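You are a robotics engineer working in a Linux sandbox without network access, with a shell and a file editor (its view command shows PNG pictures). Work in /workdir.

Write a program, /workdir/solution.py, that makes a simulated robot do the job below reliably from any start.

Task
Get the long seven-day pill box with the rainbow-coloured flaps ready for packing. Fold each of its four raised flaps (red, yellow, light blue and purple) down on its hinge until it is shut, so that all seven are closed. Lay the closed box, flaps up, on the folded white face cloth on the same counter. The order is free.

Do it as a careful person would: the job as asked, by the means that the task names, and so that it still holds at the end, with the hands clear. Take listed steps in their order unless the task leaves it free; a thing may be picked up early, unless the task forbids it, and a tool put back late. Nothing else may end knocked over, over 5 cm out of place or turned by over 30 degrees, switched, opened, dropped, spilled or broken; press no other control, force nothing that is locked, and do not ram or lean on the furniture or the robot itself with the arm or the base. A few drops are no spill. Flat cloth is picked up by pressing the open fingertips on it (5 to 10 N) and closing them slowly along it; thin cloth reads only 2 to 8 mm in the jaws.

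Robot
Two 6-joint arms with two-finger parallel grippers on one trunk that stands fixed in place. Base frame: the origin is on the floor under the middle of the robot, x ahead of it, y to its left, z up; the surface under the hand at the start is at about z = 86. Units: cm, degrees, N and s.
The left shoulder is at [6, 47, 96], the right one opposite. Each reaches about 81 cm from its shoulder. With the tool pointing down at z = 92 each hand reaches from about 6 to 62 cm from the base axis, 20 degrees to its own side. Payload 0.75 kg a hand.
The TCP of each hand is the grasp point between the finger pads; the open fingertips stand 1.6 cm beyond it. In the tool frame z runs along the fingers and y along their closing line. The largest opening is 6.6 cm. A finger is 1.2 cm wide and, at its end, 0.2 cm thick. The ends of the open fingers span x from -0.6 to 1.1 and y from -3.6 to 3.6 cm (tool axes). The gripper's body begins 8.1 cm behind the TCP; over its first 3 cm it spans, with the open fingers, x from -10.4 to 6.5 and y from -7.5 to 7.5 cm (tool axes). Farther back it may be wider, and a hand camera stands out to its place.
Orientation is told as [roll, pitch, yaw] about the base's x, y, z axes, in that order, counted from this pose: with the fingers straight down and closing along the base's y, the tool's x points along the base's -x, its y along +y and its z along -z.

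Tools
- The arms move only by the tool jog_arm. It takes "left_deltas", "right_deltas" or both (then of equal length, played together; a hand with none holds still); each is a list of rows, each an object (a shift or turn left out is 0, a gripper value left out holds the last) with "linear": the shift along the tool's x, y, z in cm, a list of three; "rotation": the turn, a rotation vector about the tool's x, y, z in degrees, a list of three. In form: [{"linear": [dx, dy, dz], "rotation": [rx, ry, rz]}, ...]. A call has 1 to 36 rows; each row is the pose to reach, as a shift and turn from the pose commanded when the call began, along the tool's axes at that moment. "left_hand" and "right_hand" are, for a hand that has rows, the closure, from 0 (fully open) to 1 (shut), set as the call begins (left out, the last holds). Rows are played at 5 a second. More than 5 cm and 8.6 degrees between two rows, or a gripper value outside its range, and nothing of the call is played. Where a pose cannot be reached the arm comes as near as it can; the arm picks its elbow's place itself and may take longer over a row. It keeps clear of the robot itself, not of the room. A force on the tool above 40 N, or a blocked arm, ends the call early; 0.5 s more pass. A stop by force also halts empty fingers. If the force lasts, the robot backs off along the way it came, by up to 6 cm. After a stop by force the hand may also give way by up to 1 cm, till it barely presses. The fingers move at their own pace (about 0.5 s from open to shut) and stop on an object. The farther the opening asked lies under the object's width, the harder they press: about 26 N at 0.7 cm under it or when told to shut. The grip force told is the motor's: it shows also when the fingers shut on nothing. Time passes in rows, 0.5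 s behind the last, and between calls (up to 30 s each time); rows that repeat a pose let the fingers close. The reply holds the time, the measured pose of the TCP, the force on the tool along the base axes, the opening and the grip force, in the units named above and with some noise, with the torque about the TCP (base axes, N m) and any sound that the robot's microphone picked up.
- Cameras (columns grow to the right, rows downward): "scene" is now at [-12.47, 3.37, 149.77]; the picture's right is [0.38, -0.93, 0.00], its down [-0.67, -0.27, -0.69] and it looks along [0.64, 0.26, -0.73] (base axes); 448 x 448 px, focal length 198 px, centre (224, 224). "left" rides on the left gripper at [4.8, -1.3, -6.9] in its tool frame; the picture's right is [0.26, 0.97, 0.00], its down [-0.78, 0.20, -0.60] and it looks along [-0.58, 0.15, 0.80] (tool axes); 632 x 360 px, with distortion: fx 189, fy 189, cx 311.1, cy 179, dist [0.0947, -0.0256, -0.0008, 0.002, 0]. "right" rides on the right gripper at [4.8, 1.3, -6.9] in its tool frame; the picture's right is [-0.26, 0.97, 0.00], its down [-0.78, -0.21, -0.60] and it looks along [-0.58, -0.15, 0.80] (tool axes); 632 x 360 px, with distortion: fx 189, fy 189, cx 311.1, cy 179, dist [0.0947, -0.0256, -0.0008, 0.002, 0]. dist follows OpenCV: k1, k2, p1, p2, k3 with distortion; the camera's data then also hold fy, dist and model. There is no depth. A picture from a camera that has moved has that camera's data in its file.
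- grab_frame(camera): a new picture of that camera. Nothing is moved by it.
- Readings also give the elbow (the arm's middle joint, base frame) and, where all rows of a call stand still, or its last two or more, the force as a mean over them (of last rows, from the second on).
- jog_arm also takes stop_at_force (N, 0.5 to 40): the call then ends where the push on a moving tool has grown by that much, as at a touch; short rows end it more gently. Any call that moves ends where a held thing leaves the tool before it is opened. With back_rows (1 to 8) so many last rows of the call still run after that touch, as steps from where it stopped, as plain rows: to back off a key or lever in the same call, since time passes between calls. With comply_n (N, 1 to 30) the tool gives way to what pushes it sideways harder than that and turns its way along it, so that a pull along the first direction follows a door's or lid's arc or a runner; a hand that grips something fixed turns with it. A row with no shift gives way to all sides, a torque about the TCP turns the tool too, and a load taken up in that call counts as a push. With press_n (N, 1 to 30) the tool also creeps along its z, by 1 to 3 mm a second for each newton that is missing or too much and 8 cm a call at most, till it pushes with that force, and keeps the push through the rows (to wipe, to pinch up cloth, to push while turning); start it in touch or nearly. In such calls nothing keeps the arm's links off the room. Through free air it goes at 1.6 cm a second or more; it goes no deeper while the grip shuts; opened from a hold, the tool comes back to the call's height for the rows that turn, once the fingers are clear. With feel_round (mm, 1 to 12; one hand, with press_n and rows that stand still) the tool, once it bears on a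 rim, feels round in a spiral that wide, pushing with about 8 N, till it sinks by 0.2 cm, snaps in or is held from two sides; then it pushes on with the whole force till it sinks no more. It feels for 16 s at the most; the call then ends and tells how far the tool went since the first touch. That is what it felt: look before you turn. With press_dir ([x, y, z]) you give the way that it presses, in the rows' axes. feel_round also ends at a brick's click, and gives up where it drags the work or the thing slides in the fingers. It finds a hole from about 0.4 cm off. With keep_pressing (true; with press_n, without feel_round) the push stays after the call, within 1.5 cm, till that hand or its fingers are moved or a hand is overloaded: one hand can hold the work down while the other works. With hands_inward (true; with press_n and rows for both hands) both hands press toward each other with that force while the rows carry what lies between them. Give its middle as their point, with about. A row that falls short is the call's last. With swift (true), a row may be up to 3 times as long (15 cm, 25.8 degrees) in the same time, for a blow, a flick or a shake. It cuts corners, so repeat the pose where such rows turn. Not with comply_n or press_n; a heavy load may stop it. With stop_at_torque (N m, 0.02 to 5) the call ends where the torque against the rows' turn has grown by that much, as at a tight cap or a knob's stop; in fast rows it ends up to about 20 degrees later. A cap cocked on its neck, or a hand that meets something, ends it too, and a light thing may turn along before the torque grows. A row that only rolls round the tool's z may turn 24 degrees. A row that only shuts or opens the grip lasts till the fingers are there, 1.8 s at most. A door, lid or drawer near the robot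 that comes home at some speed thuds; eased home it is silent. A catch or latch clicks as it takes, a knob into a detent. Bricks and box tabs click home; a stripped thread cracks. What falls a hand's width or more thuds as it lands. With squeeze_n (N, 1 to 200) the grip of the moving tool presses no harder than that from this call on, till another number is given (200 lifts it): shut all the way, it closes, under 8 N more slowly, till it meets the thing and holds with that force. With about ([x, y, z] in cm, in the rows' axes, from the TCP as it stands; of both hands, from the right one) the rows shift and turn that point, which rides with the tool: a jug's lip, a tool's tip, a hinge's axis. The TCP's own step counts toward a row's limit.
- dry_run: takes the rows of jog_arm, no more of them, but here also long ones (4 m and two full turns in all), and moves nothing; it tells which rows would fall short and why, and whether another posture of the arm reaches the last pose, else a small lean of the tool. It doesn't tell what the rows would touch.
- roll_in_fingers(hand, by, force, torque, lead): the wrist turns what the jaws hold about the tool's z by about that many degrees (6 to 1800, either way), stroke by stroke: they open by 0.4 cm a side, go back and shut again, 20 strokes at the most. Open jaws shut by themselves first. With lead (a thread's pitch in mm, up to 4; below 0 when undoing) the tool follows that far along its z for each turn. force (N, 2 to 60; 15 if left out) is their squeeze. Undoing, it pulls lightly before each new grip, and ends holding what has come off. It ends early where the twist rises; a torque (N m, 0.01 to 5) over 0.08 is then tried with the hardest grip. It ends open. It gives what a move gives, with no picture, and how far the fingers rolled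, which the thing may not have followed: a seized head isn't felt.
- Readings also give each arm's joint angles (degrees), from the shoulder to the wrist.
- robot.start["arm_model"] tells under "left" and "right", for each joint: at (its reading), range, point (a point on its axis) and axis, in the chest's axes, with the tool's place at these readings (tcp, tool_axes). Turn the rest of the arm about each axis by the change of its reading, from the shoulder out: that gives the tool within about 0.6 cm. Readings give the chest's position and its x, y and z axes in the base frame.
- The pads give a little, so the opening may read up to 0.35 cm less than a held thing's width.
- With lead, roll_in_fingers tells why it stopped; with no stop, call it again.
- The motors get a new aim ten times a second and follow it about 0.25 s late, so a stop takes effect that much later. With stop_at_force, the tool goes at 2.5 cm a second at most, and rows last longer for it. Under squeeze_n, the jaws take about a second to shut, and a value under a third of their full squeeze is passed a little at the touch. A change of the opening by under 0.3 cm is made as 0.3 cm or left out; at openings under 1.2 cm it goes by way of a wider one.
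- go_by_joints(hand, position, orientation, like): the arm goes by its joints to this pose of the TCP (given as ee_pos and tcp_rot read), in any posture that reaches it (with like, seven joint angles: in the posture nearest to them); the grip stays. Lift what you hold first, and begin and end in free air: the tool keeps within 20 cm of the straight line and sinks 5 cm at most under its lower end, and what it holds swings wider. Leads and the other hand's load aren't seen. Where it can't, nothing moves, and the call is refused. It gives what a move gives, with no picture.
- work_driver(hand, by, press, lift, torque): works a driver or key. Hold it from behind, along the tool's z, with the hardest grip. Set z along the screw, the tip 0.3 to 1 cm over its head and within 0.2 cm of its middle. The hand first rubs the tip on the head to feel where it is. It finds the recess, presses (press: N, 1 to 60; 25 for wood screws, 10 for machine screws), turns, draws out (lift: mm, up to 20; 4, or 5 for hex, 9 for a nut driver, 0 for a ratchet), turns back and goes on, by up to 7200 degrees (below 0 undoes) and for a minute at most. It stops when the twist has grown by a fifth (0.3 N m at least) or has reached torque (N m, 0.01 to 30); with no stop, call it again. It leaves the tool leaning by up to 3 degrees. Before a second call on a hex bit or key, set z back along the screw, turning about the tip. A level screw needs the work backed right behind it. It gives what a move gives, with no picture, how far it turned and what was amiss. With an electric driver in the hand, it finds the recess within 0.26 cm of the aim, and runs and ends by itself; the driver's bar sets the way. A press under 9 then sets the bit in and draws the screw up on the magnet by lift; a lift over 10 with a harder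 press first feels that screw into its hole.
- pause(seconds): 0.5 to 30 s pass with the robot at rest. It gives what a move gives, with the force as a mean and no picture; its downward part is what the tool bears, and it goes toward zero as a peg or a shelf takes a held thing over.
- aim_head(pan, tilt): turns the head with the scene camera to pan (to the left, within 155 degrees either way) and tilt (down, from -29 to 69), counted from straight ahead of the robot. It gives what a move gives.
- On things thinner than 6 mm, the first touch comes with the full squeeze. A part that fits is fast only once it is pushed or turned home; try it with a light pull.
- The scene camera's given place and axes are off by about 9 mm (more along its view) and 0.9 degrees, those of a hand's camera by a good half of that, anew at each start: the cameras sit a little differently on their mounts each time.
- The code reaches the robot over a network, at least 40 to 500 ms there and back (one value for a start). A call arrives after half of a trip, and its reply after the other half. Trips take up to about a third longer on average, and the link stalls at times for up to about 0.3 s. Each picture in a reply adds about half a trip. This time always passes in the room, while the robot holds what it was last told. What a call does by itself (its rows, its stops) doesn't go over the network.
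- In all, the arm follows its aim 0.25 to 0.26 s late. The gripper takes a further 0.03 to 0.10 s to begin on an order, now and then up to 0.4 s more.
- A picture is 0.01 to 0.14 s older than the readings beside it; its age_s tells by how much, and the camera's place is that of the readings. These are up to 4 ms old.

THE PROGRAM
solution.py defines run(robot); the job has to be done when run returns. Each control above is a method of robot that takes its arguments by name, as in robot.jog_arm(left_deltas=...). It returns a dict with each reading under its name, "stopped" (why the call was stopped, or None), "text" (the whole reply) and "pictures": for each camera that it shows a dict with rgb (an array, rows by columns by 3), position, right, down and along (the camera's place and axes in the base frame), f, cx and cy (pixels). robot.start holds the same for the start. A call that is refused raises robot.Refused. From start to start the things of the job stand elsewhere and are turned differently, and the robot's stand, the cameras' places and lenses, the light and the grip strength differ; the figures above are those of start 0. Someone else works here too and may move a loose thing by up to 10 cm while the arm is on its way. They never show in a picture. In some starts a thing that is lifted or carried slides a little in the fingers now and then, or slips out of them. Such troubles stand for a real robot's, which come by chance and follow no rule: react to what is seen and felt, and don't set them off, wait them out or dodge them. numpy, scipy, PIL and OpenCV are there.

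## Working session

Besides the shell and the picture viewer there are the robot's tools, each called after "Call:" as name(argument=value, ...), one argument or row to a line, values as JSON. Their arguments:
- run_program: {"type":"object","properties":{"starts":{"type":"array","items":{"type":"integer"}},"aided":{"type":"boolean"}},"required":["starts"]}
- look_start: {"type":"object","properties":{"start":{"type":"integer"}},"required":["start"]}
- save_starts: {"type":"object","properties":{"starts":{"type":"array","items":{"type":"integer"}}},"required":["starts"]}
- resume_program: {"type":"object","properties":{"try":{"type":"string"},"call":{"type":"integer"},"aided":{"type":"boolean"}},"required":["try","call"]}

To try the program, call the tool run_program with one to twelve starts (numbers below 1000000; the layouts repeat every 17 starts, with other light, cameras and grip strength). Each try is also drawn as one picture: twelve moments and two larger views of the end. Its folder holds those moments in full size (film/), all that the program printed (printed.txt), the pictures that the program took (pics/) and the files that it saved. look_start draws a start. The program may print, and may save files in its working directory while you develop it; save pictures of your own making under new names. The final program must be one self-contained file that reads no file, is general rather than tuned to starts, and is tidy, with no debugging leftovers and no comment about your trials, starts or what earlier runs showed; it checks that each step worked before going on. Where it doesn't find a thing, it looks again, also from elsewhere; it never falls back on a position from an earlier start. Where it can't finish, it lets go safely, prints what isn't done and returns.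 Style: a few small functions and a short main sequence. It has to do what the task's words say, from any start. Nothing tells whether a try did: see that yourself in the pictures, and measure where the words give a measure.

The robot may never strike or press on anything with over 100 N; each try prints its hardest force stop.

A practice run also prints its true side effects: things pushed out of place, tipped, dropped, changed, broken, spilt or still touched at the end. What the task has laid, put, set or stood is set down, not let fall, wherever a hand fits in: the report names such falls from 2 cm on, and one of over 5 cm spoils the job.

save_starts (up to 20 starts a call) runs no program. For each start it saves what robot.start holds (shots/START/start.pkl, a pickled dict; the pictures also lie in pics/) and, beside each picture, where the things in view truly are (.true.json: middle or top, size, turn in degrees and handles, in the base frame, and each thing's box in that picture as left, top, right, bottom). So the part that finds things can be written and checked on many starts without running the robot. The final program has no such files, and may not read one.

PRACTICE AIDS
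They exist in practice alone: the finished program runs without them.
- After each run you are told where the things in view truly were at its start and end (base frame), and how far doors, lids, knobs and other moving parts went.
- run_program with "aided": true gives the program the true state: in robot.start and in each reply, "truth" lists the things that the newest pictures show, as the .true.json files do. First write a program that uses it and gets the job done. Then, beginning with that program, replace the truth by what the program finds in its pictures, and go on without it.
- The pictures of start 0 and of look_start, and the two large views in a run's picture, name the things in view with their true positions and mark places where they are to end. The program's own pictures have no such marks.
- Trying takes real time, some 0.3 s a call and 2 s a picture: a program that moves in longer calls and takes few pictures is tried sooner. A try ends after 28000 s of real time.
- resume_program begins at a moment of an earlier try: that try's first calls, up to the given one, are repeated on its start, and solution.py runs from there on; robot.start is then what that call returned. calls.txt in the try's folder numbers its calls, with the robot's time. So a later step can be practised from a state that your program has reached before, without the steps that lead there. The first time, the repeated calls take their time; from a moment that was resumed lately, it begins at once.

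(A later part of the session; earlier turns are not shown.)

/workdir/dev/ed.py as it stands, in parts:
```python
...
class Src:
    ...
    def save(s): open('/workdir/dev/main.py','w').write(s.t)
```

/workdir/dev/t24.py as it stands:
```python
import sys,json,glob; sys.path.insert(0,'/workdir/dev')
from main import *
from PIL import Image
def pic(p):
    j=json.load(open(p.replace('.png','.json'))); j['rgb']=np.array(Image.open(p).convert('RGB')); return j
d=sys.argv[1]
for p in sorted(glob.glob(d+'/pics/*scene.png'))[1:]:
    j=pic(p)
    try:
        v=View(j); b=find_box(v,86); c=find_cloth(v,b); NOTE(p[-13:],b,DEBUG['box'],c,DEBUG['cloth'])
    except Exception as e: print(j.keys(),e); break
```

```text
truly, parts that move: Monday lid of the pill box turns from 0 (shut) to 125 (open) degrees: 100 at the start, -0 to 100.1 on the way, -0 at the end; Wednesday lid of the pill box turns from 0 (shut) to 125 (open) degrees: 100 at the start, -0 to 100.1 on the way, -0 at the end; Friday lid of the pill box turns from 0 (shut) to 125 (open) degrees: 100 at the start, -0 to 100 on the way, -0 at the end; Sunday lid of the pill box turns from 0 (shut) to 125 (open) degrees: 100 at the start, -0 to 100.1 on the way, -0 at the end; Tuesday lid of the pill box turns from 0 (shut) to 125 (open) degrees: -0 at the start, -0 to -0 on the way, -0 at the end; Thursday lid of the pill box turns from 0 (shut) to 125 (open) degrees: -0 at the start, -0 to -0 on the way, -0 at the end; Saturday lid of the pill box turns from 0 (shut) to 125 (open) degrees: -0 at the start, -0 to -0 on the way, -0 at the end; electric toothbrush button slides from 0 (shut) to 3 (open) mm: -0 at the start, -0 to -0 on the way, -0 at the end
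All seven flaps are shut and the box lies on the cloth.

start 404040: the simulator could not run this start; take another

start 512345: the program ran to its end; ended at 185 s after 88 calls; force stops 0; side effects: none; picture: runs/017_start512345/film.png
truly, at the start (base frame, cm): Monday lid of the pill box middle [44.3, -15.2, 90.5], turned to 100.0 degrees (shut 0.0, open 125.0); Wednesday lid of the pill box middle [39.3, -13.9, 90.5], turned to 100.0 degrees (shut 0.0, open 125.0); Friday lid of the pill box middle [34.3, -12.6, 90.5], turned to 100.0 degrees (shut 0.0, open 125.0); Sunday lid of the pill box middle [29.2, -11.4, 90.5], turned to 100.0 degrees (shut 0.0, open 125.0); pill box middle [37.4, -10.8, 87.1], turned 166.0 degrees; face cloth middle [35.0, 18.6, 86.6], its own corners [[22.9, 24.7, 86.3], [23.0, 24.2, 86.9], [47.0, 24.0, 86.9], [46.9, 24.4, 86.3]], 52% lying open; Saturday lid of the pill box middle [32.4, -9.4, 88.4], turned to -0.0 degrees (shut 0.0, open 125.0); kettle switch middle [52.3, 2.7, 89.8], turned to 0.0 degrees (shut 0.0, open 14.0); Thursday lid of the pill box middle [37.4, -10.7, 88.4], turned to -0.0 degrees (shut 0.0, open 125.0); Tuesday lid of the pill box middle [42.5, -12.0, 88.4], turned to -0.0 degrees (shut 0.0, open 125.0); electric toothbrush button middle [45.6, -35.5, 97.6], slid to -0.0 (shut 0.0, open 0.3); vitamin tablet middle [37.2, -24.3, 86.8], turned -90.0 degrees; vitamin tablet middle [37.2, -26.7, 86.8], turned -90.0 degrees; tablet dish middle [38.0, -25.5, 86.8], turned -90.0 degrees; kettle middle [62.0, 5.1, 97.4], turned -90.0 degrees; vitamin tablet middle [39.3, -25.5, 86.8], turned -90.0 degrees
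truly, at the end (base frame, cm): Monday lid of the pill box middle [41.9, 18.4, 89.4], turned to -0.0 degrees (shut 0.0, open 125.0); Wednesday lid of the pill box middle [36.7, 18.3, 89.4], turned to -0.0 degrees (shut 0.0, open 125.0); Friday lid of the pill box middle [31.5, 18.3, 89.4], turned to 0.0 degrees (shut 0.0, open 125.0); Sunday lid of the pill box middle [26.3, 18.3, 89.5], turned to -0.0 degrees (shut 0.0, open 125.0); pill box middle [34.1, 18.2, 88.1], turned -180.0 degrees; face cloth middle [36.5, 18.4, 86.5], its own corners [[24.4, 24.5, 86.3], [24.5, 24.1, 86.9], [48.5, 23.7, 86.9], [48.4, 24.1, 86.3]], 53% lying open; hot towel cabinet door middle [44.7, 37.9, 105.9], turned to 0.0 degrees (shut 0.0, open 110.0); Saturday lid of the pill box middle [28.9, 18.3, 89.5], turned to -0.0 degrees (shut 0.0, open 125.0); electric toothbrush button middle [45.6, -35.5, 97.6], slid to -0.0 (shut 0.0, open 0.3); vitamin tablet middle [37.2, -26.7, 86.8], turned -90.0 degrees; vitamin tablet middle [37.2, -24.3, 86.8], turned -90.0 degrees; tablet dish middle [38.0, -25.5, 86.8], turned -90.0 degrees; Thursday lid of the pill box middle [34.1, 18.3, 89.4], turned to -0.0 degrees (shut 0.0, open 125.0); vitamin tablet middle [39.3, -25.5, 86.8], turned -90.0 degrees; electric toothbrush middle [47.0, -35.5, 96.7], turned -90.0 degrees; Tuesday lid of the pill box middle [39.3, 18.3, 89.4], turned to -0.0 degrees (shut 0.0, open 125.0)
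truly, parts that move: Monday lid of the pill box turns from 0 (shut) to 125 (open) degrees: 100 at the start, -0 to 100 on the way, -0 at the end; Wednesday lid of the pill box turns from 0 (shut) to 125 (open) degrees: 100 at the start, -0 to 100 on the way, -0 at the end; Friday lid of the pill box turns from 0 (shut) to 125 (open) degrees: 100 at the start, -0 to 100 on the way, 0 at the end; Sunday lid of the pill box turns from 0 (shut) to 125 (open) degrees: 100 at the start, -0 to 100 on the way, -0 at the end; Saturday lid of the pill box turns from 0 (shut) to 125 (open) degrees: -0 at the start, -0 to 0.3 on the way, -0 at the end; kettle switch turns from 0 (shut) to 14 (open) degrees: 0 at the start, 0 to 0 on the way, 0 at the end; Thursday lid of the pill box turns from 0 (shut) to 125 (open) degrees: -0 at the start, -0 to -0 on the way, -0 at the end; Tuesday lid of the pill box turns from 0 (shut) to 125 (open) degrees: -0 at the start, -0 to -0 on the way, -0 at the end
All seven flaps are shut and the box lies on the cloth.

start 626262: the program ran to its end; ended at 209 s after 85 calls; force stops 0; side effects: none; picture: runs/017_start626262/film.png
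truly, at the start (base frame, cm): Monday lid of the pill box middle [44.3, -15.2, 90.5], turned to 100.0 degrees (shut 0.0, open 125.0); Wednesday lid of the pill box middle [39.3, -13.9, 90.5], turned to 100.0 degrees (shut 0.0, open 125.0); Friday lid of the pill box middle [34.3, -12.6, 90.5], turned to 100.0 degrees (shut 0.0, open 125.0); Sunday lid of the pill box middle [29.2, -11.4, 90.5], turned to 100.0 degrees (shut 0.0, open 125.0); pill box middle [37.4, -10.8, 87.1], turned 166.0 degrees; face cloth middle [35.0, 18.6, 86.6], its own corners [[22.9, 24.7, 86.3], [23.0, 24.2, 86.9], [47.0, 24.0, 86.9], [46.9, 24.4, 86.3]], 52% lying open; Saturday lid of the pill box middle [32.4, -9.4, 88.4], turned to -0.0 degrees (shut 0.0, open 125.0); Thursday lid of the pill box middle [37.4, -10.7, 88.4], turned to -0.0 degrees (shut 0.0, open 125.0); kettle switch middle [52.3, 2.7, 89.8], turned to 0.0 degrees (shut 0.0, open 14.0); Tuesday lid of the pill box middle [42.5, -12.0, 88.4], turned to -0.0 degrees (shut 0.0, open 125.0); vitamin tablet middle [37.2, -24.3, 86.8], turned -90.0 degrees; vitamin tablet middle [37.2, -26.7, 86.8], turned -90.0 degrees; tablet dish middle [38.0, -25.5, 86.8], turned -90.0 degrees; vitamin tablet middle [39.3, -25.5, 86.8], turned -90.0 degrees; hot towel cabinet switch middle [44.8, 23.0, 89.4], turned to -7.0 degrees (shut -7.0, open 7.0); kettle lid middle [62.1, 7.9, 107.5], turned to -0.0 degrees (shut 0.0, open 82.0)
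truly, at the end (base frame, cm): Monday lid of the pill box middle [42.3, 17.4, 89.4], turned to -0.0 degrees (shut 0.0, open 125.0); Wednesday lid of the pill box middle [37.1, 17.6, 89.4], turned to -0.0 degrees (shut 0.0, open 125.0); Friday lid of the pill box middle [31.9, 17.8, 89.4], turned to -0.0 degrees (shut 0.0, open 125.0); Sunday lid of the pill box middle [26.7, 18.0, 89.4], turned to -0.0 degrees (shut 0.0, open 125.0); pill box middle [34.5, 17.6, 88.1], turned 178.0 degrees; face cloth middle [35.0, 18.6, 86.5], its own corners [[22.9, 24.7, 86.3], [23.0, 24.2, 86.9], [47.0, 24.0, 86.9], [46.9, 24.4, 86.3]], 52% lying open; hot towel cabinet door middle [44.7, 37.9, 105.9], turned to 0.0 degrees (shut 0.0, open 110.0); electric toothbrush button middle [45.6, -35.5, 97.6], slid to -0.0 (shut 0.0, open 0.3); Saturday lid of the pill box middle [29.3, 17.9, 89.4], turned to -0.0 degrees (shut 0.0, open 125.0); vitamin tablet middle [37.2, -26.7, 86.8], turned -90.0 degrees; vitamin tablet middle [37.2, -24.3, 86.8], turned -90.0 degrees; tablet dish middle [38.0, -25.5, 86.8], turned -90.0 degrees; vitamin tablet middle [39.3, -25.5, 86.8], turned -90.0 degrees; Thursday lid of the pill box middle [34.5, 17.7, 89.4], turned to -0.0 degrees (shut 0.0, open 125.0); electric toothbrush middle [47.0, -35.5, 96.7], turned -90.0 degrees; face cleansing brush button middle [46.0, -48.5, 89.3], slid to -0.0 (shut 0.0, open 0.3)
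truly, parts that move: Monday lid of the pill box turns from 0 (shut) to 125 (open) degrees: 100 at the start, -0 to 100.1 on the way, -0 at the end; Wednesday lid of the pill box turns from 0 (shut) to 125 (open) degrees: 100 at the start, -0 to 100 on the way, -0 at the end; Friday lid of the pill box turns from 0 (shut) to 125 (open) degrees: 100 at the start, -0 to 100 on the way, -0 at the end; Sunday lid of the pill box turns from 0 (shut) to 125 (open) degrees: 100 at the start, -0 to 100 on the way, -0 at the end; Saturday lid of the pill box turns from 0 (shut) to 125 (open) degrees: -0 at the start, -0 to 0.3 on the way, -0 at the end; Thursday lid of the pill box turns from 0 (shut) to 125 (open) degrees: -0 at the start, -0 to -0 on the way, -0 at the end; kettle switch turns from 0 (shut) to 14 (open) degrees: 0 at the start, 0 to 0 on the way, 0 at the end; Tuesday lid of the pill box turns from 0 (shut) to 125 (open) degrees: -0 at the start, -0 to -0 on the way, -0 at the end
All seven flaps are shut and the box lies on the cloth.

start 700123: the program ran to its end; ended at 191 s after 87 calls; force stops 0; side effects: none; picture: runs/017_start700123/film.png
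truly, at the start (base frame, cm): Monday lid of the pill box middle [47.5, -29.6, 90.5], turned to 100.0 degrees (shut 0.0, open 125.0); Wednesday lid of the pill box middle [44.2, -25.5, 90.5], turned to 100.0 degrees (shut 0.0, open 125.0); Sunday lid of the pill box middle [37.6, -17.5, 90.5], turned to 100.0 degrees (shut 0.0, open 125.0); pill box middle [44.5, -21.9, 87.1], turned 129.0 degrees; face cloth middle [40.0, 18.6, 86.6], its own corners [[27.9, 24.6, 86.3], [28.0, 24.2, 86.9], [52.0, 24.0, 86.9], [51.9, 24.4, 86.3]], 52% lying open; vitamin tablet middle [38.2, -36.1, 86.8], turned -90.0 degrees; electric toothbrush button middle [50.6, -35.5, 97.6], slid to -0.0 (shut 0.0, open 0.3); vitamin tablet middle [38.2, -38.5, 86.8], turned -90.0 degrees; tablet dish middle [39.0, -37.3, 86.8], turned -90.0 degrees; vitamin tablet middle [40.3, -37.3, 86.8], turned -90.0 degrees; electric toothbrush middle [52.0, -35.5, 96.7], turned -90.0 degrees; Thursday lid of the pill box middle [44.6, -21.8, 88.4], turned to -0.0 degrees (shut 0.0, open 125.0); Tuesday lid of the pill box middle [47.9, -25.9, 88.4], turned to -0.0 degrees (shut 0.0, open 125.0); Saturday lid of the pill box middle [41.3, -17.8, 88.4], turned to -0.0 degrees (shut 0.0, open 125.0); face cleansing brush button middle [51.0, -48.5, 89.3], slid to -0.0 (shut 0.0, open 0.3); face cleansing brush middle [51.0, -51.5, 87.5], turned -90.0 degrees
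truly, at the end (base frame, cm): Monday lid of the pill box middle [47.5, 17.1, 89.4], turned to -0.0 degrees (shut 0.0, open 125.0); Wednesday lid of the pill box middle [42.3, 17.5, 89.4], turned to -0.0 degrees (shut 0.0, open 125.0); Friday lid of the pill box middle [37.1, 17.8, 89.4], turned to -0.0 degrees (shut 0.0, open 125.0); Sunday lid of the pill box middle [31.9, 18.2, 89.4], turned to -0.0 degrees (shut 0.0, open 125.0); pill box middle [39.7, 17.6, 88.1], turned 176.0 degrees; face cloth middle [40.0, 18.6, 86.5], its own corners [[27.9, 24.6, 86.3], [28.0, 24.2, 86.9], [52.0, 24.0, 86.9], [51.9, 24.4, 86.3]], 52% lying open; vitamin tablet middle [38.2, -38.5, 86.8], turned -90.0 degrees; vitamin tablet middle [38.2, -36.1, 86.8], turned -90.0 degrees; tablet dish middle [39.0, -37.3, 86.8], turned -90.0 degrees; vitamin tablet middle [40.3, -37.3, 86.8], turned -90.0 degrees; Saturday lid of the pill box middle [34.5, 18.0, 89.4], turned to -0.0 degrees (shut 0.0, open 125.0); hot towel cabinet door middle [49.7, 37.9, 105.9], turned to 0.0 degrees (shut 0.0, open 110.0); electric toothbrush button middle [50.6, -35.5, 97.6], slid to -0.0 (shut 0.0, open 0.3); Thursday lid of the pill box middle [39.7, 17.7, 89.4], turned to -0.0 degrees (shut 0.0, open 125.0); electric toothbrush middle [52.0, -35.5, 96.7], turned -90.0 degrees; Tuesday lid of the pill box middle [44.9, 17.3, 89.4], turned to -0.0 degrees (shut 0.0, open 125.0)
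truly, parts that move: Monday lid of the pill box turns from 0 (shut) to 125 (open) degrees: 100 at the start, -0 to 100 on the way, -0 at the end; Wednesday lid of the pill box turns from 0 (shut) to 125 (open) degrees: 100 at the start, -0 to 100 on the way, -0 at the end; Sunday lid of the pill box turns from 0 (shut) to 125 (open) degrees: 100 at the start, -0 to 100 on the way, -0 at the end; electric toothbrush button slides from 0 (shut) to 3 (open) mm: -0 at the start, -0 to -0 on the way, -0 at the end; Thursday lid of the pill box turns from 0 (shut) to 125 (open) degrees: -0 at the start, -0 to -0 on the way, -0 at the end; Tuesday lid of the pill box turns from 0 (shut) to 125 (open) degrees: -0 at the start, -0 to -0 on the way, -0 at the end; Saturday lid of the pill box turns from 0 (shut) to 125 (open) degrees: -0 at the start, -0 to 0.4 on the way, -0 at the end; face cleansing brush button slides from 0 (shut) to 3 (open) mm: -0 at the start, -0 to -0 on the way, -0 at the end
All seven flaps are shut and the box lies on the cloth.

start 818181: the program ran to its end; ended at 196 s after 93 calls; force stops 0; side effects: none; picture: runs/017_start818181/film.png
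truly, at the start (base frame, cm): Monday lid of the pill box middle [28.9, 0.6, 90.5], turned to 100.0 degrees (shut 0.0, open 125.0); Wednesday lid of the pill box middle [33.1, -2.5, 90.5], turned to 100.0 degrees (shut 0.0, open 125.0); Friday lid of the pill box middle [37.3, -5.6, 90.5], turned to 100.0 degrees (shut 0.0, open 125.0); Sunday lid of the pill box middle [41.5, -8.7, 90.5], turned to 100.0 degrees (shut 0.0, open 125.0); pill box middle [33.7, -6.1, 87.1], turned -36.0 degrees; face cloth middle [35.0, 18.6, 86.6], its own corners [[22.9, 24.7, 86.3], [23.0, 24.2, 86.9], [47.0, 24.0, 86.9], [46.9, 24.4, 86.3]], 52% lying open; hot towel cabinet switch middle [44.8, 23.0, 89.4], turned to -7.0 degrees (shut -7.0, open 7.0); Tuesday lid of the pill box middle [29.5, -3.1, 88.4], turned to -0.0 degrees (shut 0.0, open 125.0); Thursday lid of the pill box middle [33.6, -6.2, 88.4], turned to -0.0 degrees (shut 0.0, open 125.0); Saturday lid of the pill box middle [37.8, -9.3, 88.4], turned to -0.0 degrees (shut 0.0, open 125.0); kettle switch middle [52.3, 2.7, 89.8], turned to 0.0 degrees (shut 0.0, open 14.0); electric toothbrush button middle [45.6, -35.5, 97.6], slid to -0.0 (shut 0.0, open 0.3); hot towel cabinet door middle [44.7, 37.9, 105.9], turned to 0.0 degrees (shut 0.0, open 110.0); vitamin tablet middle [33.2, -35.8, 86.8], turned -90.0 degrees; electric toothbrush middle [47.0, -35.5, 96.7], turned -90.0 degrees; kettle lid middle [62.1, 7.9, 107.5], turned to -0.0 degrees (shut 0.0, open 82.0)
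truly, at the end (base frame, cm): Monday lid of the pill box middle [25.7, 17.1, 89.5], turned to -0.0 degrees (shut 0.0, open 125.0); Wednesday lid of the pill box middle [30.8, 17.5, 89.4], turned to -0.0 degrees (shut 0.0, open 125.0); Friday lid of the pill box middle [36.0, 18.0, 89.4], turned to -0.0 degrees (shut 0.0, open 125.0); Sunday lid of the pill box middle [41.2, 18.4, 89.4], turned to -0.0 degrees (shut 0.0, open 125.0); pill box middle [33.4, 17.8, 88.1], turned 5.0 degrees; face cloth middle [35.0, 18.6, 86.5], its own corners [[22.9, 24.7, 86.3], [22.9, 24.2, 86.9], [47.0, 24.0, 86.9], [46.9, 24.4, 86.3]], 52% lying open; vitamin tablet middle [33.2, -38.2, 86.8], turned -90.0 degrees; vitamin tablet middle [33.2, -35.8, 86.8], turned -90.0 degrees; tablet dish middle [34.0, -37.0, 86.8], turned -90.0 degrees; vitamin tablet middle [35.3, -37.0, 86.8], turned -90.0 degrees; hot towel cabinet door middle [44.7, 37.9, 105.9], turned to 0.0 degrees (shut 0.0, open 110.0); Tuesday lid of the pill box middle [28.3, 17.3, 89.4], turned to -0.0 degrees (shut 0.0, open 125.0); electric toothbrush button middle [45.6, -35.5, 97.6], slid to -0.0 (shut 0.0, open 0.3); Thursday lid of the pill box middle [33.4, 17.7, 89.4], turned to -0.0 degrees (shut 0.0, open 125.0); electric toothbrush middle [47.0, -35.5, 96.7], turned -90.0 degrees; Saturday lid of the pill box middle [38.6, 18.2, 89.4], turned to -0.0 degrees (shut 0.0, open 125.0)
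truly, parts that move: Monday lid of the pill box turns from 0 (shut) to 125 (open) degrees: 100 at the start, -0 to 100 on the way, -0 at the end; Wednesday lid of the pill box turns from 0 (shut) to 125 (open) degrees: 100 at the start, -0 to 100 on the way, -0 at the end; Friday lid of the pill box turns from 0 (shut) to 125 (open) degrees: 100 at the start, -0 to 100 on the way, -0 at the end; Sunday lid of the pill box turns from 0 (shut) to 125 (open) degrees: 100 at the start, -0 to 100 on the way, -0 at the end; hot towel cabinet switch turns from -7 (shut) to 7 (open) degrees: -7 at the start, -7 to -7 on the way, -7 at the end; Tuesday lid of the pill box turns from 0 (shut) to 125 (open) degrees: -0 at the start, -0 to 0.2 on the way, -0 at the end; Thursday lid of the pill box turns from 0 (shut) to 125 (open) degrees: -0 at the start, -0 to -0 on the way, -0 at the end; Saturday lid of the pill box turns from 0 (shut) to 125 (open) degrees: -0 at the start, -0 to -0 on the way, -0 at the end
Looking again, as the box is not where the head saw it.
All seven flaps are shut and the box lies on the cloth.

start 909091: the program ran to its end; ended at 198 s after 87 calls; force stops 0; side effects: none; picture: runs/017_start909091/film.png
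truly, at the start (base frame, cm): Wednesday lid of the pill box middle [39.3, -13.9, 90.5], turned to 100.0 degrees (shut 0.0, open 125.0); Friday lid of the pill box middle [34.3, -12.6, 90.5], turned to 100.0 degrees (shut 0.0, open 125.0); Sunday lid of the pill box middle [29.2, -11.4, 90.5], turned to 100.0 degrees (shut 0.0, open 125.0); pill box middle [37.4, -10.8, 87.1], turned 166.0 degrees; face cloth middle [35.0, 18.6, 86.6], its own corners [[22.9, 24.7, 86.3], [23.0, 24.2, 86.9], [47.0, 24.0, 86.9], [46.9, 24.4, 86.3]], 52% lying open; electric toothbrush button middle [45.6, -35.5, 97.6], slid to -0.0 (shut 0.0, open 0.3); vitamin tablet middle [37.2, -24.3, 86.8], turned -90.0 degrees; vitamin tablet middle [37.2, -26.7, 86.8], turned -90.0 degrees; vitamin tablet middle [39.3, -25.5, 86.8], turned -90.0 degrees; tablet dish middle [38.0, -25.5, 86.8], turned -90.0 degrees; electric toothbrush middle [47.0, -35.5, 96.7], turned -90.0 degrees; Thursday lid of the pill box middle [37.4, -10.7, 88.4], turned to -0.0 degrees (shut 0.0, open 125.0); Tuesday lid of the pill box middle [42.5, -12.0, 88.4], turned to -0.0 degrees (shut 0.0, open 125.0); Saturday lid of the pill box middle [32.4, -9.4, 88.4], turned to -0.0 degrees (shut 0.0, open 125.0); hot towel cabinet switch middle [44.8, 23.0, 89.4], turned to -7.0 degrees (shut -7.0, open 7.0); kettle switch middle [52.3, 2.7, 89.8], turned to 0.0 degrees (shut 0.0, open 14.0)
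truly, at the end (base frame, cm): Monday lid of the pill box middle [42.3, 17.5, 89.4], turned to -0.0 degrees (shut 0.0, open 125.0); Wednesday lid of the pill box middle [37.1, 17.8, 89.4], turned to -0.0 degrees (shut 0.0, open 125.0); Friday lid of the pill box middle [31.9, 18.0, 89.4], turned to -0.0 degrees (shut 0.0, open 125.0); Sunday lid of the pill box middle [26.7, 18.2, 89.4], turned to -0.0 degrees (shut 0.0, open 125.0); pill box middle [34.5, 17.8, 88.1], turned 178.0 degrees; face cloth middle [35.0, 18.6, 86.5], its own corners [[22.9, 24.6, 86.3], [23.0, 24.2, 86.9], [47.0, 24.0, 86.9], [46.9, 24.4, 86.3]], 52% lying open; hot towel cabinet door middle [44.7, 37.9, 105.9], turned to 0.0 degrees (shut 0.0, open 110.0); Saturday lid of the pill box middle [29.3, 18.1, 89.4], turned to 0.0 degrees (shut 0.0, open 125.0); electric toothbrush button middle [45.6, -35.5, 97.6], slid to -0.0 (shut 0.0, open 0.3); vitamin tablet middle [37.2, -24.3, 86.8], turned -90.0 degrees; tablet dish middle [38.0, -25.5, 86.8], turned -90.0 degrees; Thursday lid of the pill box middle [34.5, 17.9, 89.4], turned to -0.0 degrees (shut 0.0, open 125.0); electric toothbrush middle [47.0, -35.5, 96.7], turned -90.0 degrees; face cleansing brush button middle [46.0, -48.5, 89.3], slid to -0.0 (shut 0.0, open 0.3); Tuesday lid of the pill box middle [39.7, 17.6, 89.4], turned to -0.0 degrees (shut 0.0, open 125.0); face cleansing brush middle [46.0, -51.5, 87.5], turned -90.0 degrees
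truly, parts that move: Wednesday lid of the pill box turns from 0 (shut) to 125 (open) degrees: 100 at the start, -0 to 100 on the way, -0 at the end; Friday lid of the pill box turns from 0 (shut) to 125 (open) degrees: 100 at the start, -0 to 100 on the way, -0 at the end; Sunday lid of the pill box turns from 0 (shut) to 125 (open) degrees: 100 at the start, -0 to 100 on the way, -0 at the end; electric toothbrush button slides from 0 (shut) to 3 (open) mm: -0 at the start, -0 to -0 on the way, -0 at the end; Thursday lid of the pill box turns from 0 (shut) to 125 (open) degrees: -0 at the start, -0 to -0 on the way, -0 at the end; Tuesday lid of the pill box turns from 0 (shut) to 125 (open) degrees: -0 at the start, -0 to -0 on the way, -0 at the end; Saturday lid of the pill box turns from 0 (shut) to 125 (open) degrees: -0 at the start, -0 to 0.3 on the way, 0 at the end; hot towel cabinet switch turns from -7 (shut) to 7 (open) degrees: -7 at the start, -7 to -7 on the way, -7 at the end
All seven flaps are shut and the box lies on the cloth.

start 987654: the program ran to its end; ended at 178 s after 84 calls; force stops 0; side effects: none; picture: runs/017_start987654/film.png
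truly, at the start (base frame, cm): Monday lid of the pill box middle [28.9, 0.6, 90.5], turned to 100.0 degrees (shut 0.0, open 125.0); Wednesday lid of the pill box middle [33.1, -2.5, 90.5], turned to 100.0 degrees (shut 0.0, open 125.0); Friday lid of the pill box middle [37.3, -5.6, 90.5], turned to 100.0 degrees (shut 0.0, open 125.0); Sunday lid of the pill box middle [41.5, -8.7, 90.5], turned to 100.0 degrees (shut 0.0, open 125.0); pill box middle [33.7, -6.1, 87.1], turned -36.0 degrees; face cloth middle [35.0, 18.6, 86.6], its own corners [[22.9, 24.7, 86.3], [23.0, 24.2, 86.9], [47.0, 24.0, 86.9], [46.9, 24.4, 86.3]], 52% lying open; Tuesday lid of the pill box middle [29.5, -3.1, 88.4], turned to -0.0 degrees (shut 0.0, open 125.0); Thursday lid of the pill box middle [33.6, -6.2, 88.4], turned to -0.0 degrees (shut 0.0, open 125.0); Saturday lid of the pill box middle [37.8, -9.3, 88.4], turned to -0.0 degrees (shut 0.0, open 125.0); hot towel cabinet switch middle [44.8, 23.0, 89.4], turned to -7.0 degrees (shut -7.0, open 7.0); kettle switch middle [52.3, 2.7, 89.8], turned to 0.0 degrees (shut 0.0, open 14.0); kettle lid middle [62.1, 7.9, 107.5], turned to -0.0 degrees (shut 0.0, open 82.0); hot towel cabinet door middle [44.7, 37.9, 105.9], turned to -0.0 degrees (shut 0.0, open 110.0); vitamin tablet middle [33.2, -35.8, 86.8], turned -90.0 degrees; tablet dish middle [34.0, -37.0, 86.8], turned -90.0 degrees; vitamin tablet middle [35.3, -37.0, 86.8], turned -90.0 degrees
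truly, at the end (base frame, cm): Monday lid of the pill box middle [26.3, 18.3, 89.4], turned to -0.0 degrees (shut 0.0, open 125.0); Wednesday lid of the pill box middle [31.5, 18.5, 89.4], turned to -0.0 degrees (shut 0.0, open 125.0); Friday lid of the pill box middle [36.6, 18.7, 89.4], turned to -0.0 degrees (shut 0.0, open 125.0); Sunday lid of the pill box middle [41.8, 19.0, 89.4], turned to -0.0 degrees (shut 0.0, open 125.0); pill box middle [34.0, 18.7, 88.1], turned 2.0 degrees; face cloth middle [35.0, 18.6, 86.5], its own corners [[22.9, 24.6, 86.3], [23.0, 24.2, 86.9], [47.0, 24.0, 86.9], [46.9, 24.4, 86.3]], 52% lying open; vitamin tablet middle [33.2, -38.2, 86.8], turned -90.0 degrees; vitamin tablet middle [33.2, -35.8, 86.8], turned -90.0 degrees; tablet dish middle [34.0, -37.0, 86.8], turned -90.0 degrees; vitamin tablet middle [35.3, -37.0, 86.8], turned -90.0 degrees; hot towel cabinet door middle [44.7, 37.9, 105.9], turned to -0.0 degrees (shut 0.0, open 110.0); Tuesday lid of the pill box middle [28.9, 18.4, 89.4], turned to -0.0 degrees (shut 0.0, open 125.0); electric toothbrush button middle [45.6, -35.5, 97.6], slid to -0.0 (shut 0.0, open 0.3); Thursday lid of the pill box middle [34.0, 18.6, 89.4], turned to -0.0 degrees (shut 0.0, open 125.0); electric toothbrush middle [47.0, -35.5, 96.7], turned -90.0 degrees; Saturday lid of the pill box middle [39.2, 18.9, 89.4], turned to -0.0 degrees (shut 0.0, open 125.0)
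truly, parts that move: Monday lid of the pill box turns from 0 (shut) to 125 (open) degrees: 100 at the start, -0 to 100 on the way, -0 at the end; Wednesday lid of the pill box turns from 0 (shut) to 125 (open) degrees: 100 at the start, -0 to 100 on the way, -0 at the end; Friday lid of the pill box turns from 0 (shut) to 125 (open) degrees: 100 at the start, -0 to 100.1 on the way, -0 at the end; Sunday lid of the pill box turns from 0 (shut) to 125 (open) degrees: 100 at the start, -0 to 100.1 on the way, -0 at the end; Tuesday lid of the pill box turns from 0 (shut) to 125 (open) degrees: -0 at the start, -0 to -0 on the way, -0 at the end; Thursday lid of the pill box turns from 0 (shut) to 125 (open) degrees: -0 at the start, -0 to -0 on the way, -0 at the end; Saturday lid of the pill box turns from 0 (shut) to 125 (open) degrees: -0 at the start, -0 to -0 on the way, -0 at the end; hot towel cabinet switch turns from -7 (shut) to 7 (open) degrees: -7 at the start, -7 to -7 on the way, -7 at the end
All seven flaps are shut and the box lies on the cloth.

start 135792: the program ran to its end; ended at 176 s after 84 calls; force stops 0; side effects: none; picture: runs/017_start135792/film.png
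truly, at the start (base frame, cm): Monday lid of the pill box middle [42.0, -2.2, 90.5], turned to 100.0 degrees (shut 0.0, open 125.0); Wednesday lid of the pill box middle [38.7, -6.2, 90.5], turned to 100.0 degrees (shut 0.0, open 125.0); Friday lid of the pill box middle [35.4, -10.2, 90.5], turned to 100.0 degrees (shut 0.0, open 125.0); Sunday lid of the pill box middle [32.1, -14.2, 90.5], turned to 100.0 degrees (shut 0.0, open 125.0); pill box middle [35.1, -6.6, 87.1], turned -130.0 degrees; face cloth middle [40.0, 23.6, 86.6], its own corners [[27.8, 29.7, 86.3], [27.9, 29.3, 86.9], [52.0, 29.0, 86.9], [51.9, 29.5, 86.3]], 52% lying open; Saturday lid of the pill box middle [31.7, -10.5, 88.4], turned to -0.0 degrees (shut 0.0, open 125.0); Thursday lid of the pill box middle [35.0, -6.5, 88.4], turned to -0.0 degrees (shut 0.0, open 125.0); Tuesday lid of the pill box middle [38.3, -2.5, 88.4], turned to -0.0 degrees (shut 0.0, open 125.0); electric toothbrush button middle [50.6, -30.5, 97.6], slid to -0.0 (shut 0.0, open 0.3); vitamin tablet middle [38.2, -32.7, 86.8], turned -90.0 degrees; tablet dish middle [39.0, -33.9, 86.8], turned -90.0 degrees; vitamin tablet middle [40.3, -33.9, 86.8], turned -90.0 degrees; vitamin tablet middle [38.2, -35.1, 86.8], turned -90.0 degrees; electric toothbrush middle [52.0, -30.5, 96.7], turned -90.0 degrees; hot towel cabinet switch middle [49.8, 28.0, 89.4], turned to -7.0 degrees (shut -7.0, open 7.0)
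truly, at the end (base frame, cm): Monday lid of the pill box middle [31.4, 23.8, 89.4], turned to -0.0 degrees (shut 0.0, open 125.0); Wednesday lid of the pill box middle [36.6, 23.7, 89.4], turned to -0.0 degrees (shut 0.0, open 125.0); Friday lid of the pill box middle [41.8, 23.6, 89.4], turned to -0.0 degrees (shut 0.0, open 125.0); Sunday lid of the pill box middle [47.0, 23.5, 89.4], turned to -0.0 degrees (shut 0.0, open 125.0); pill box middle [39.2, 23.7, 88.1], turned -1.0 degrees; face cloth middle [40.0, 23.6, 86.5], its own corners [[27.8, 29.6, 86.3], [27.9, 29.2, 86.9], [52.0, 29.0, 86.9], [51.9, 29.5, 86.3]], 52% lying open; Tuesday lid of the pill box middle [34.0, 23.7, 89.4], turned to -0.0 degrees (shut 0.0, open 125.0); vitamin tablet middle [38.2, -35.1, 86.8], turned -90.0 degrees; vitamin tablet middle [38.2, -32.7, 86.8], turned -90.0 degrees; tablet dish middle [39.0, -33.9, 86.8], turned -90.0 degrees; vitamin tablet middle [40.3, -33.9, 86.8], turned -90.0 degrees; Thursday lid of the pill box middle [39.2, 23.6, 89.4], turned to -0.0 degrees (shut 0.0, open 125.0); hot towel cabinet door middle [49.7, 42.9, 105.9], turned to 0.0 degrees (shut 0.0, open 110.0); Saturday lid of the pill box middle [44.4, 23.6, 89.4], turned to -0.0 degrees (shut 0.0, open 125.0); electric toothbrush button middle [50.6, -30.5, 97.6], slid to -0.0 (shut 0.0, open 0.3); electric toothbrush middle [52.0, -30.5, 96.7], turned -90.0 degrees
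truly, parts that move: Monday lid of the pill box turns from 0 (shut) to 125 (open) degrees: 100 at the start, -0 to 100 on the way, -0 at the end; Wednesday lid of the pill box turns from 0 (shut) to 125 (open) degrees: 100 at the start, -0 to 100 on the way, -0 at the end; Friday lid of the pill box turns from 0 (shut) to 125 (open) degrees: 100 at the start, -0 to 100 on the way, -0 at the end; Sunday lid of the pill box turns from 0 (shut) to 125 (open) degrees: 100 at the start, -0 to 100 on the way, -0 at the end; Saturday lid of the pill box turns from 0 (shut) to 125 (open) degrees: -0 at the start, -0 to -0 on the way, -0 at the end; Thursday lid of the pill box turns from 0 (shut) to 125 (open) degrees: -0 at the start, -0 to -0 on the way, -0 at the end; Tuesday lid of the pill box turns from 0 (shut) to 125 (open) degrees: -0 at the start, -0 to -0 on the way, -0 at the end; electric toothbrush button slides from 0 (shut) to 3 (open) mm: -0 at the start, -0 to -0 on the way, -0 at the end
All seven flaps are shut and the box lies on the cloth.

start 246813: the program ran to its end; ended at 172 s after 83 calls; force stops 0; side effects: none; picture: runs/017_start246813/film.png
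truly, at the start (base frame, cm): Monday lid of the pill box middle [23.0, -30.2, 90.5], turned to 100.0 degrees (shut 0.0, open 125.0); Wednesday lid of the pill box middle [28.2, -29.5, 90.5], turned to 100.0 degrees (shut 0.0, open 125.0); Friday lid of the pill box middle [33.3, -28.8, 90.5], turned to 100.0 degrees (shut 0.0, open 125.0); Sunday lid of the pill box middle [38.5, -28.2, 90.5], turned to 100.0 degrees (shut 0.0, open 125.0); pill box middle [31.1, -31.7, 87.1], turned 7.0 degrees; face cloth middle [35.0, 18.6, 86.6], its own corners [[22.8, 24.7, 86.3], [22.9, 24.3, 86.9], [47.0, 24.0, 86.9], [46.9, 24.5, 86.3]], 52% lying open; hot towel cabinet door middle [44.7, 37.9, 105.9], turned to 0.0 degrees (shut 0.0, open 110.0); vitamin tablet middle [33.2, -45.3, 86.8], turned -90.0 degrees; vitamin tablet middle [35.3, -44.1, 86.8], turned -90.0 degrees; vitamin tablet middle [33.2, -42.9, 86.8], turned -90.0 degrees; tablet dish middle [34.0, -44.1, 86.8], turned -90.0 degrees; face cleansing brush button middle [46.0, -48.5, 89.3], slid to -0.0 (shut 0.0, open 0.3); face brush head middle [46.0, -55.5, 89.9], turned to 0.0 degrees (shut 0.0, open 360.0); electric toothbrush middle [47.0, -35.5, 96.7], turned -90.0 degrees; face cleansing brush middle [46.0, -51.5, 87.5], turned -90.0 degrees; Thursday lid of the pill box middle [31.1, -31.8, 88.4], turned to -0.0 degrees (shut 0.0, open 125.0)
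truly, at the end (base frame, cm): Monday lid of the pill box middle [26.6, 17.7, 89.4], turned to -0.0 degrees (shut 0.0, open 125.0); Wednesday lid of the pill box middle [31.8, 17.9, 89.4], turned to -0.0 degrees (shut 0.0, open 125.0); Friday lid of the pill box middle [37.0, 18.0, 89.4], turned to -0.0 degrees (shut 0.0, open 125.0); Sunday lid of the pill box middle [42.2, 18.1, 89.4], turned to -0.0 degrees (shut 0.0, open 125.0); pill box middle [34.4, 18.0, 88.1], turned 1.0 degrees; face cloth middle [35.0, 18.6, 86.5], its own corners [[22.8, 24.7, 86.3], [22.9, 24.2, 86.9], [47.0, 24.0, 86.9], [46.9, 24.5, 86.3]], 52% lying open; vitamin tablet middle [33.2, -42.9, 86.8], turned -90.0 degrees; vitamin tablet middle [33.2, -45.3, 86.8], turned -90.0 degrees; tablet dish middle [34.0, -44.1, 86.8], turned -90.0 degrees; vitamin tablet middle [35.3, -44.1, 86.8], turned -90.0 degrees; hot towel cabinet door middle [44.7, 37.9, 105.9], turned to 0.0 degrees (shut 0.0, open 110.0); electric toothbrush button middle [45.6, -35.5, 97.6], slid to -0.0 (shut 0.0, open 0.3); Tuesday lid of the pill box middle [29.2, 17.8, 89.4], turned to -0.0 degrees (shut 0.0, open 125.0); Thursday lid of the pill box middle [34.4, 17.9, 89.4], turned to -0.0 degrees (shut 0.0, open 125.0); electric toothbrush middle [47.0, -35.5, 96.7], turned -90.0 degrees; face cleansing brush button middle [46.0, -48.5, 89.3], slid to -0.0 (shut 0.0, open 0.3)
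truly, parts that move: Monday lid of the pill box turns from 0 (shut) to 125 (open) degrees: 100 at the start, -0 to 100 on the way, -0 at the end; Wednesday lid of the pill box turns from 0 (shut) to 125 (open) degrees: 100 at the start, -0 to 100 on the way, -0 at the end; Friday lid of the pill box turns from 0 (shut) to 125 (open) degrees: 100 at the start, -0 to 100 on the way, -0 at the end; Sunday lid of the pill box turns from 0 (shut) to 125 (open) degrees: 100 at the start, -0 to 100 on the way, -0 at the end; hot towel cabinet door turns from 0 (shut) to 110 (open) degrees: 0 at the start, 0 to 0 on the way, 0 at the end; face cleansing brush button slides from 0 (shut) to 3 (open) mm: -0 at the start, -0 to -0 on the way, -0 at the end; face brush head turns from 0 (shut) to 360 (open) degrees: 0 at the start, 0 to 0 on the way, 0 at the end; Thursday lid of the pill box turns from 0 (shut) to 125 (open) degrees: -0 at the start, -0 to -0 on the way, -0 at the end
All seven flaps are shut and the box lies on the cloth.
```

```bash
cd /workdir && cmp solution.py dev/solution_v3.py && cmp solution.py runs/017_start246813/solution.py && echo same; ls -la runs/017_start404040 2>&1 | head; cat runs/017_start404040/printed.txt runs/017_start404040/calls.txt 2>/dev/null | tail -5; python dev/t24.py runs/017_start818181; python - <<'E'
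from PIL import Image
import glob
ds=[d for d in sorted(glob.glob('/workdir/runs/017_*')) if glob.glob(d+'/pics/*scene.png') and '404040' not in d]
W=Image.new('RGB',(320*4,240*3))
for i,d in enumerate(ds):
    p=sorted(glob.glob(d+'/pics/*scene.png'))[-1]
    W.paste(Image.open(p).crop((130,140,290,260)).resize((320,240),Image.LANCZOS),(320*(i%4),240*(i//4)))
W.save('/tmp/m.png'); print(len(ds))
E
```

```text
same
ls: cannot access 'runs/017_start404040': No such file or directory
007_scene.png (35.0,-5.5,86.0|-36) 4.2 (36.0,19.5,87.0|2) 1.7
017_scene.png (35.0,-5.5,86.0|-36) 4.2 (36.0,19.5,87.0|2) 1.7
048_scene.png (36.0,1.0,86.0|0) 3.3 (36.0,19.5,87.0|2) 1.8
087_scene.png (35.5,1.5,86.0|0) 3.9 (36.0,19.0,87.0|1) 1.7
116_scene.png (35.5,19.0,86.0|6) 3.5 (36.5,19.0,87.0|-2) 1.9
11
```

View /tmp/m.png

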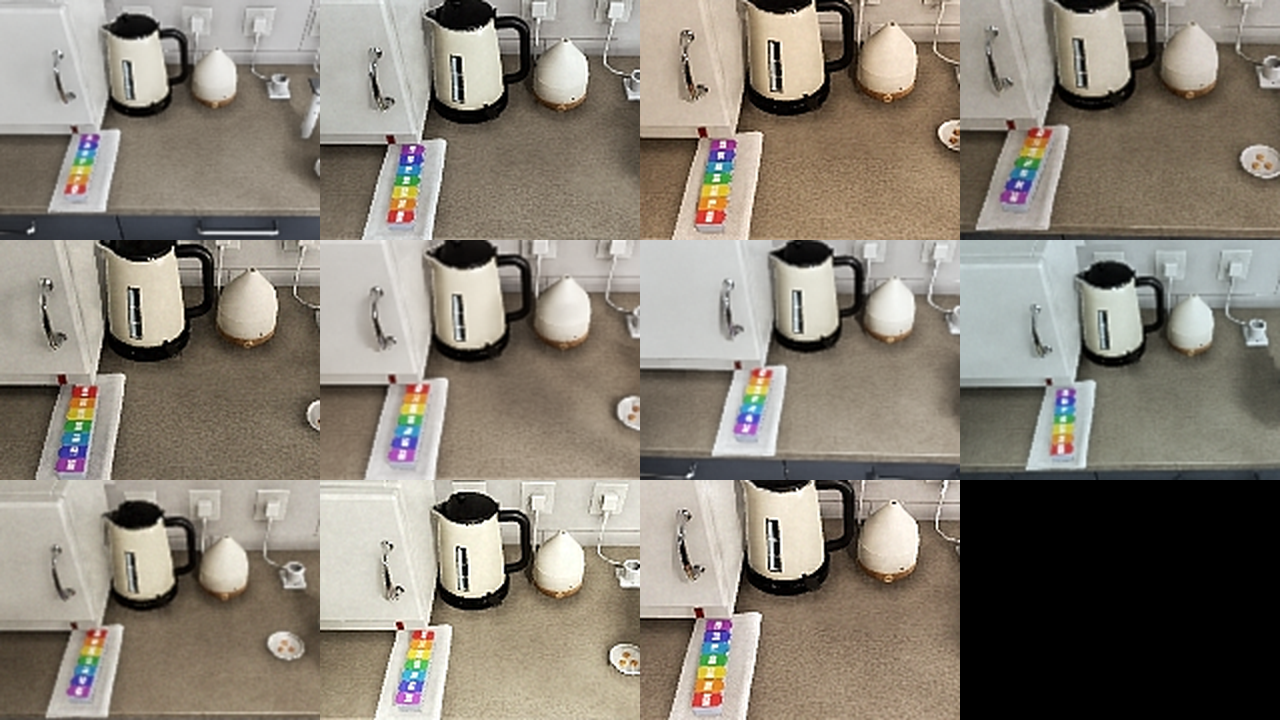

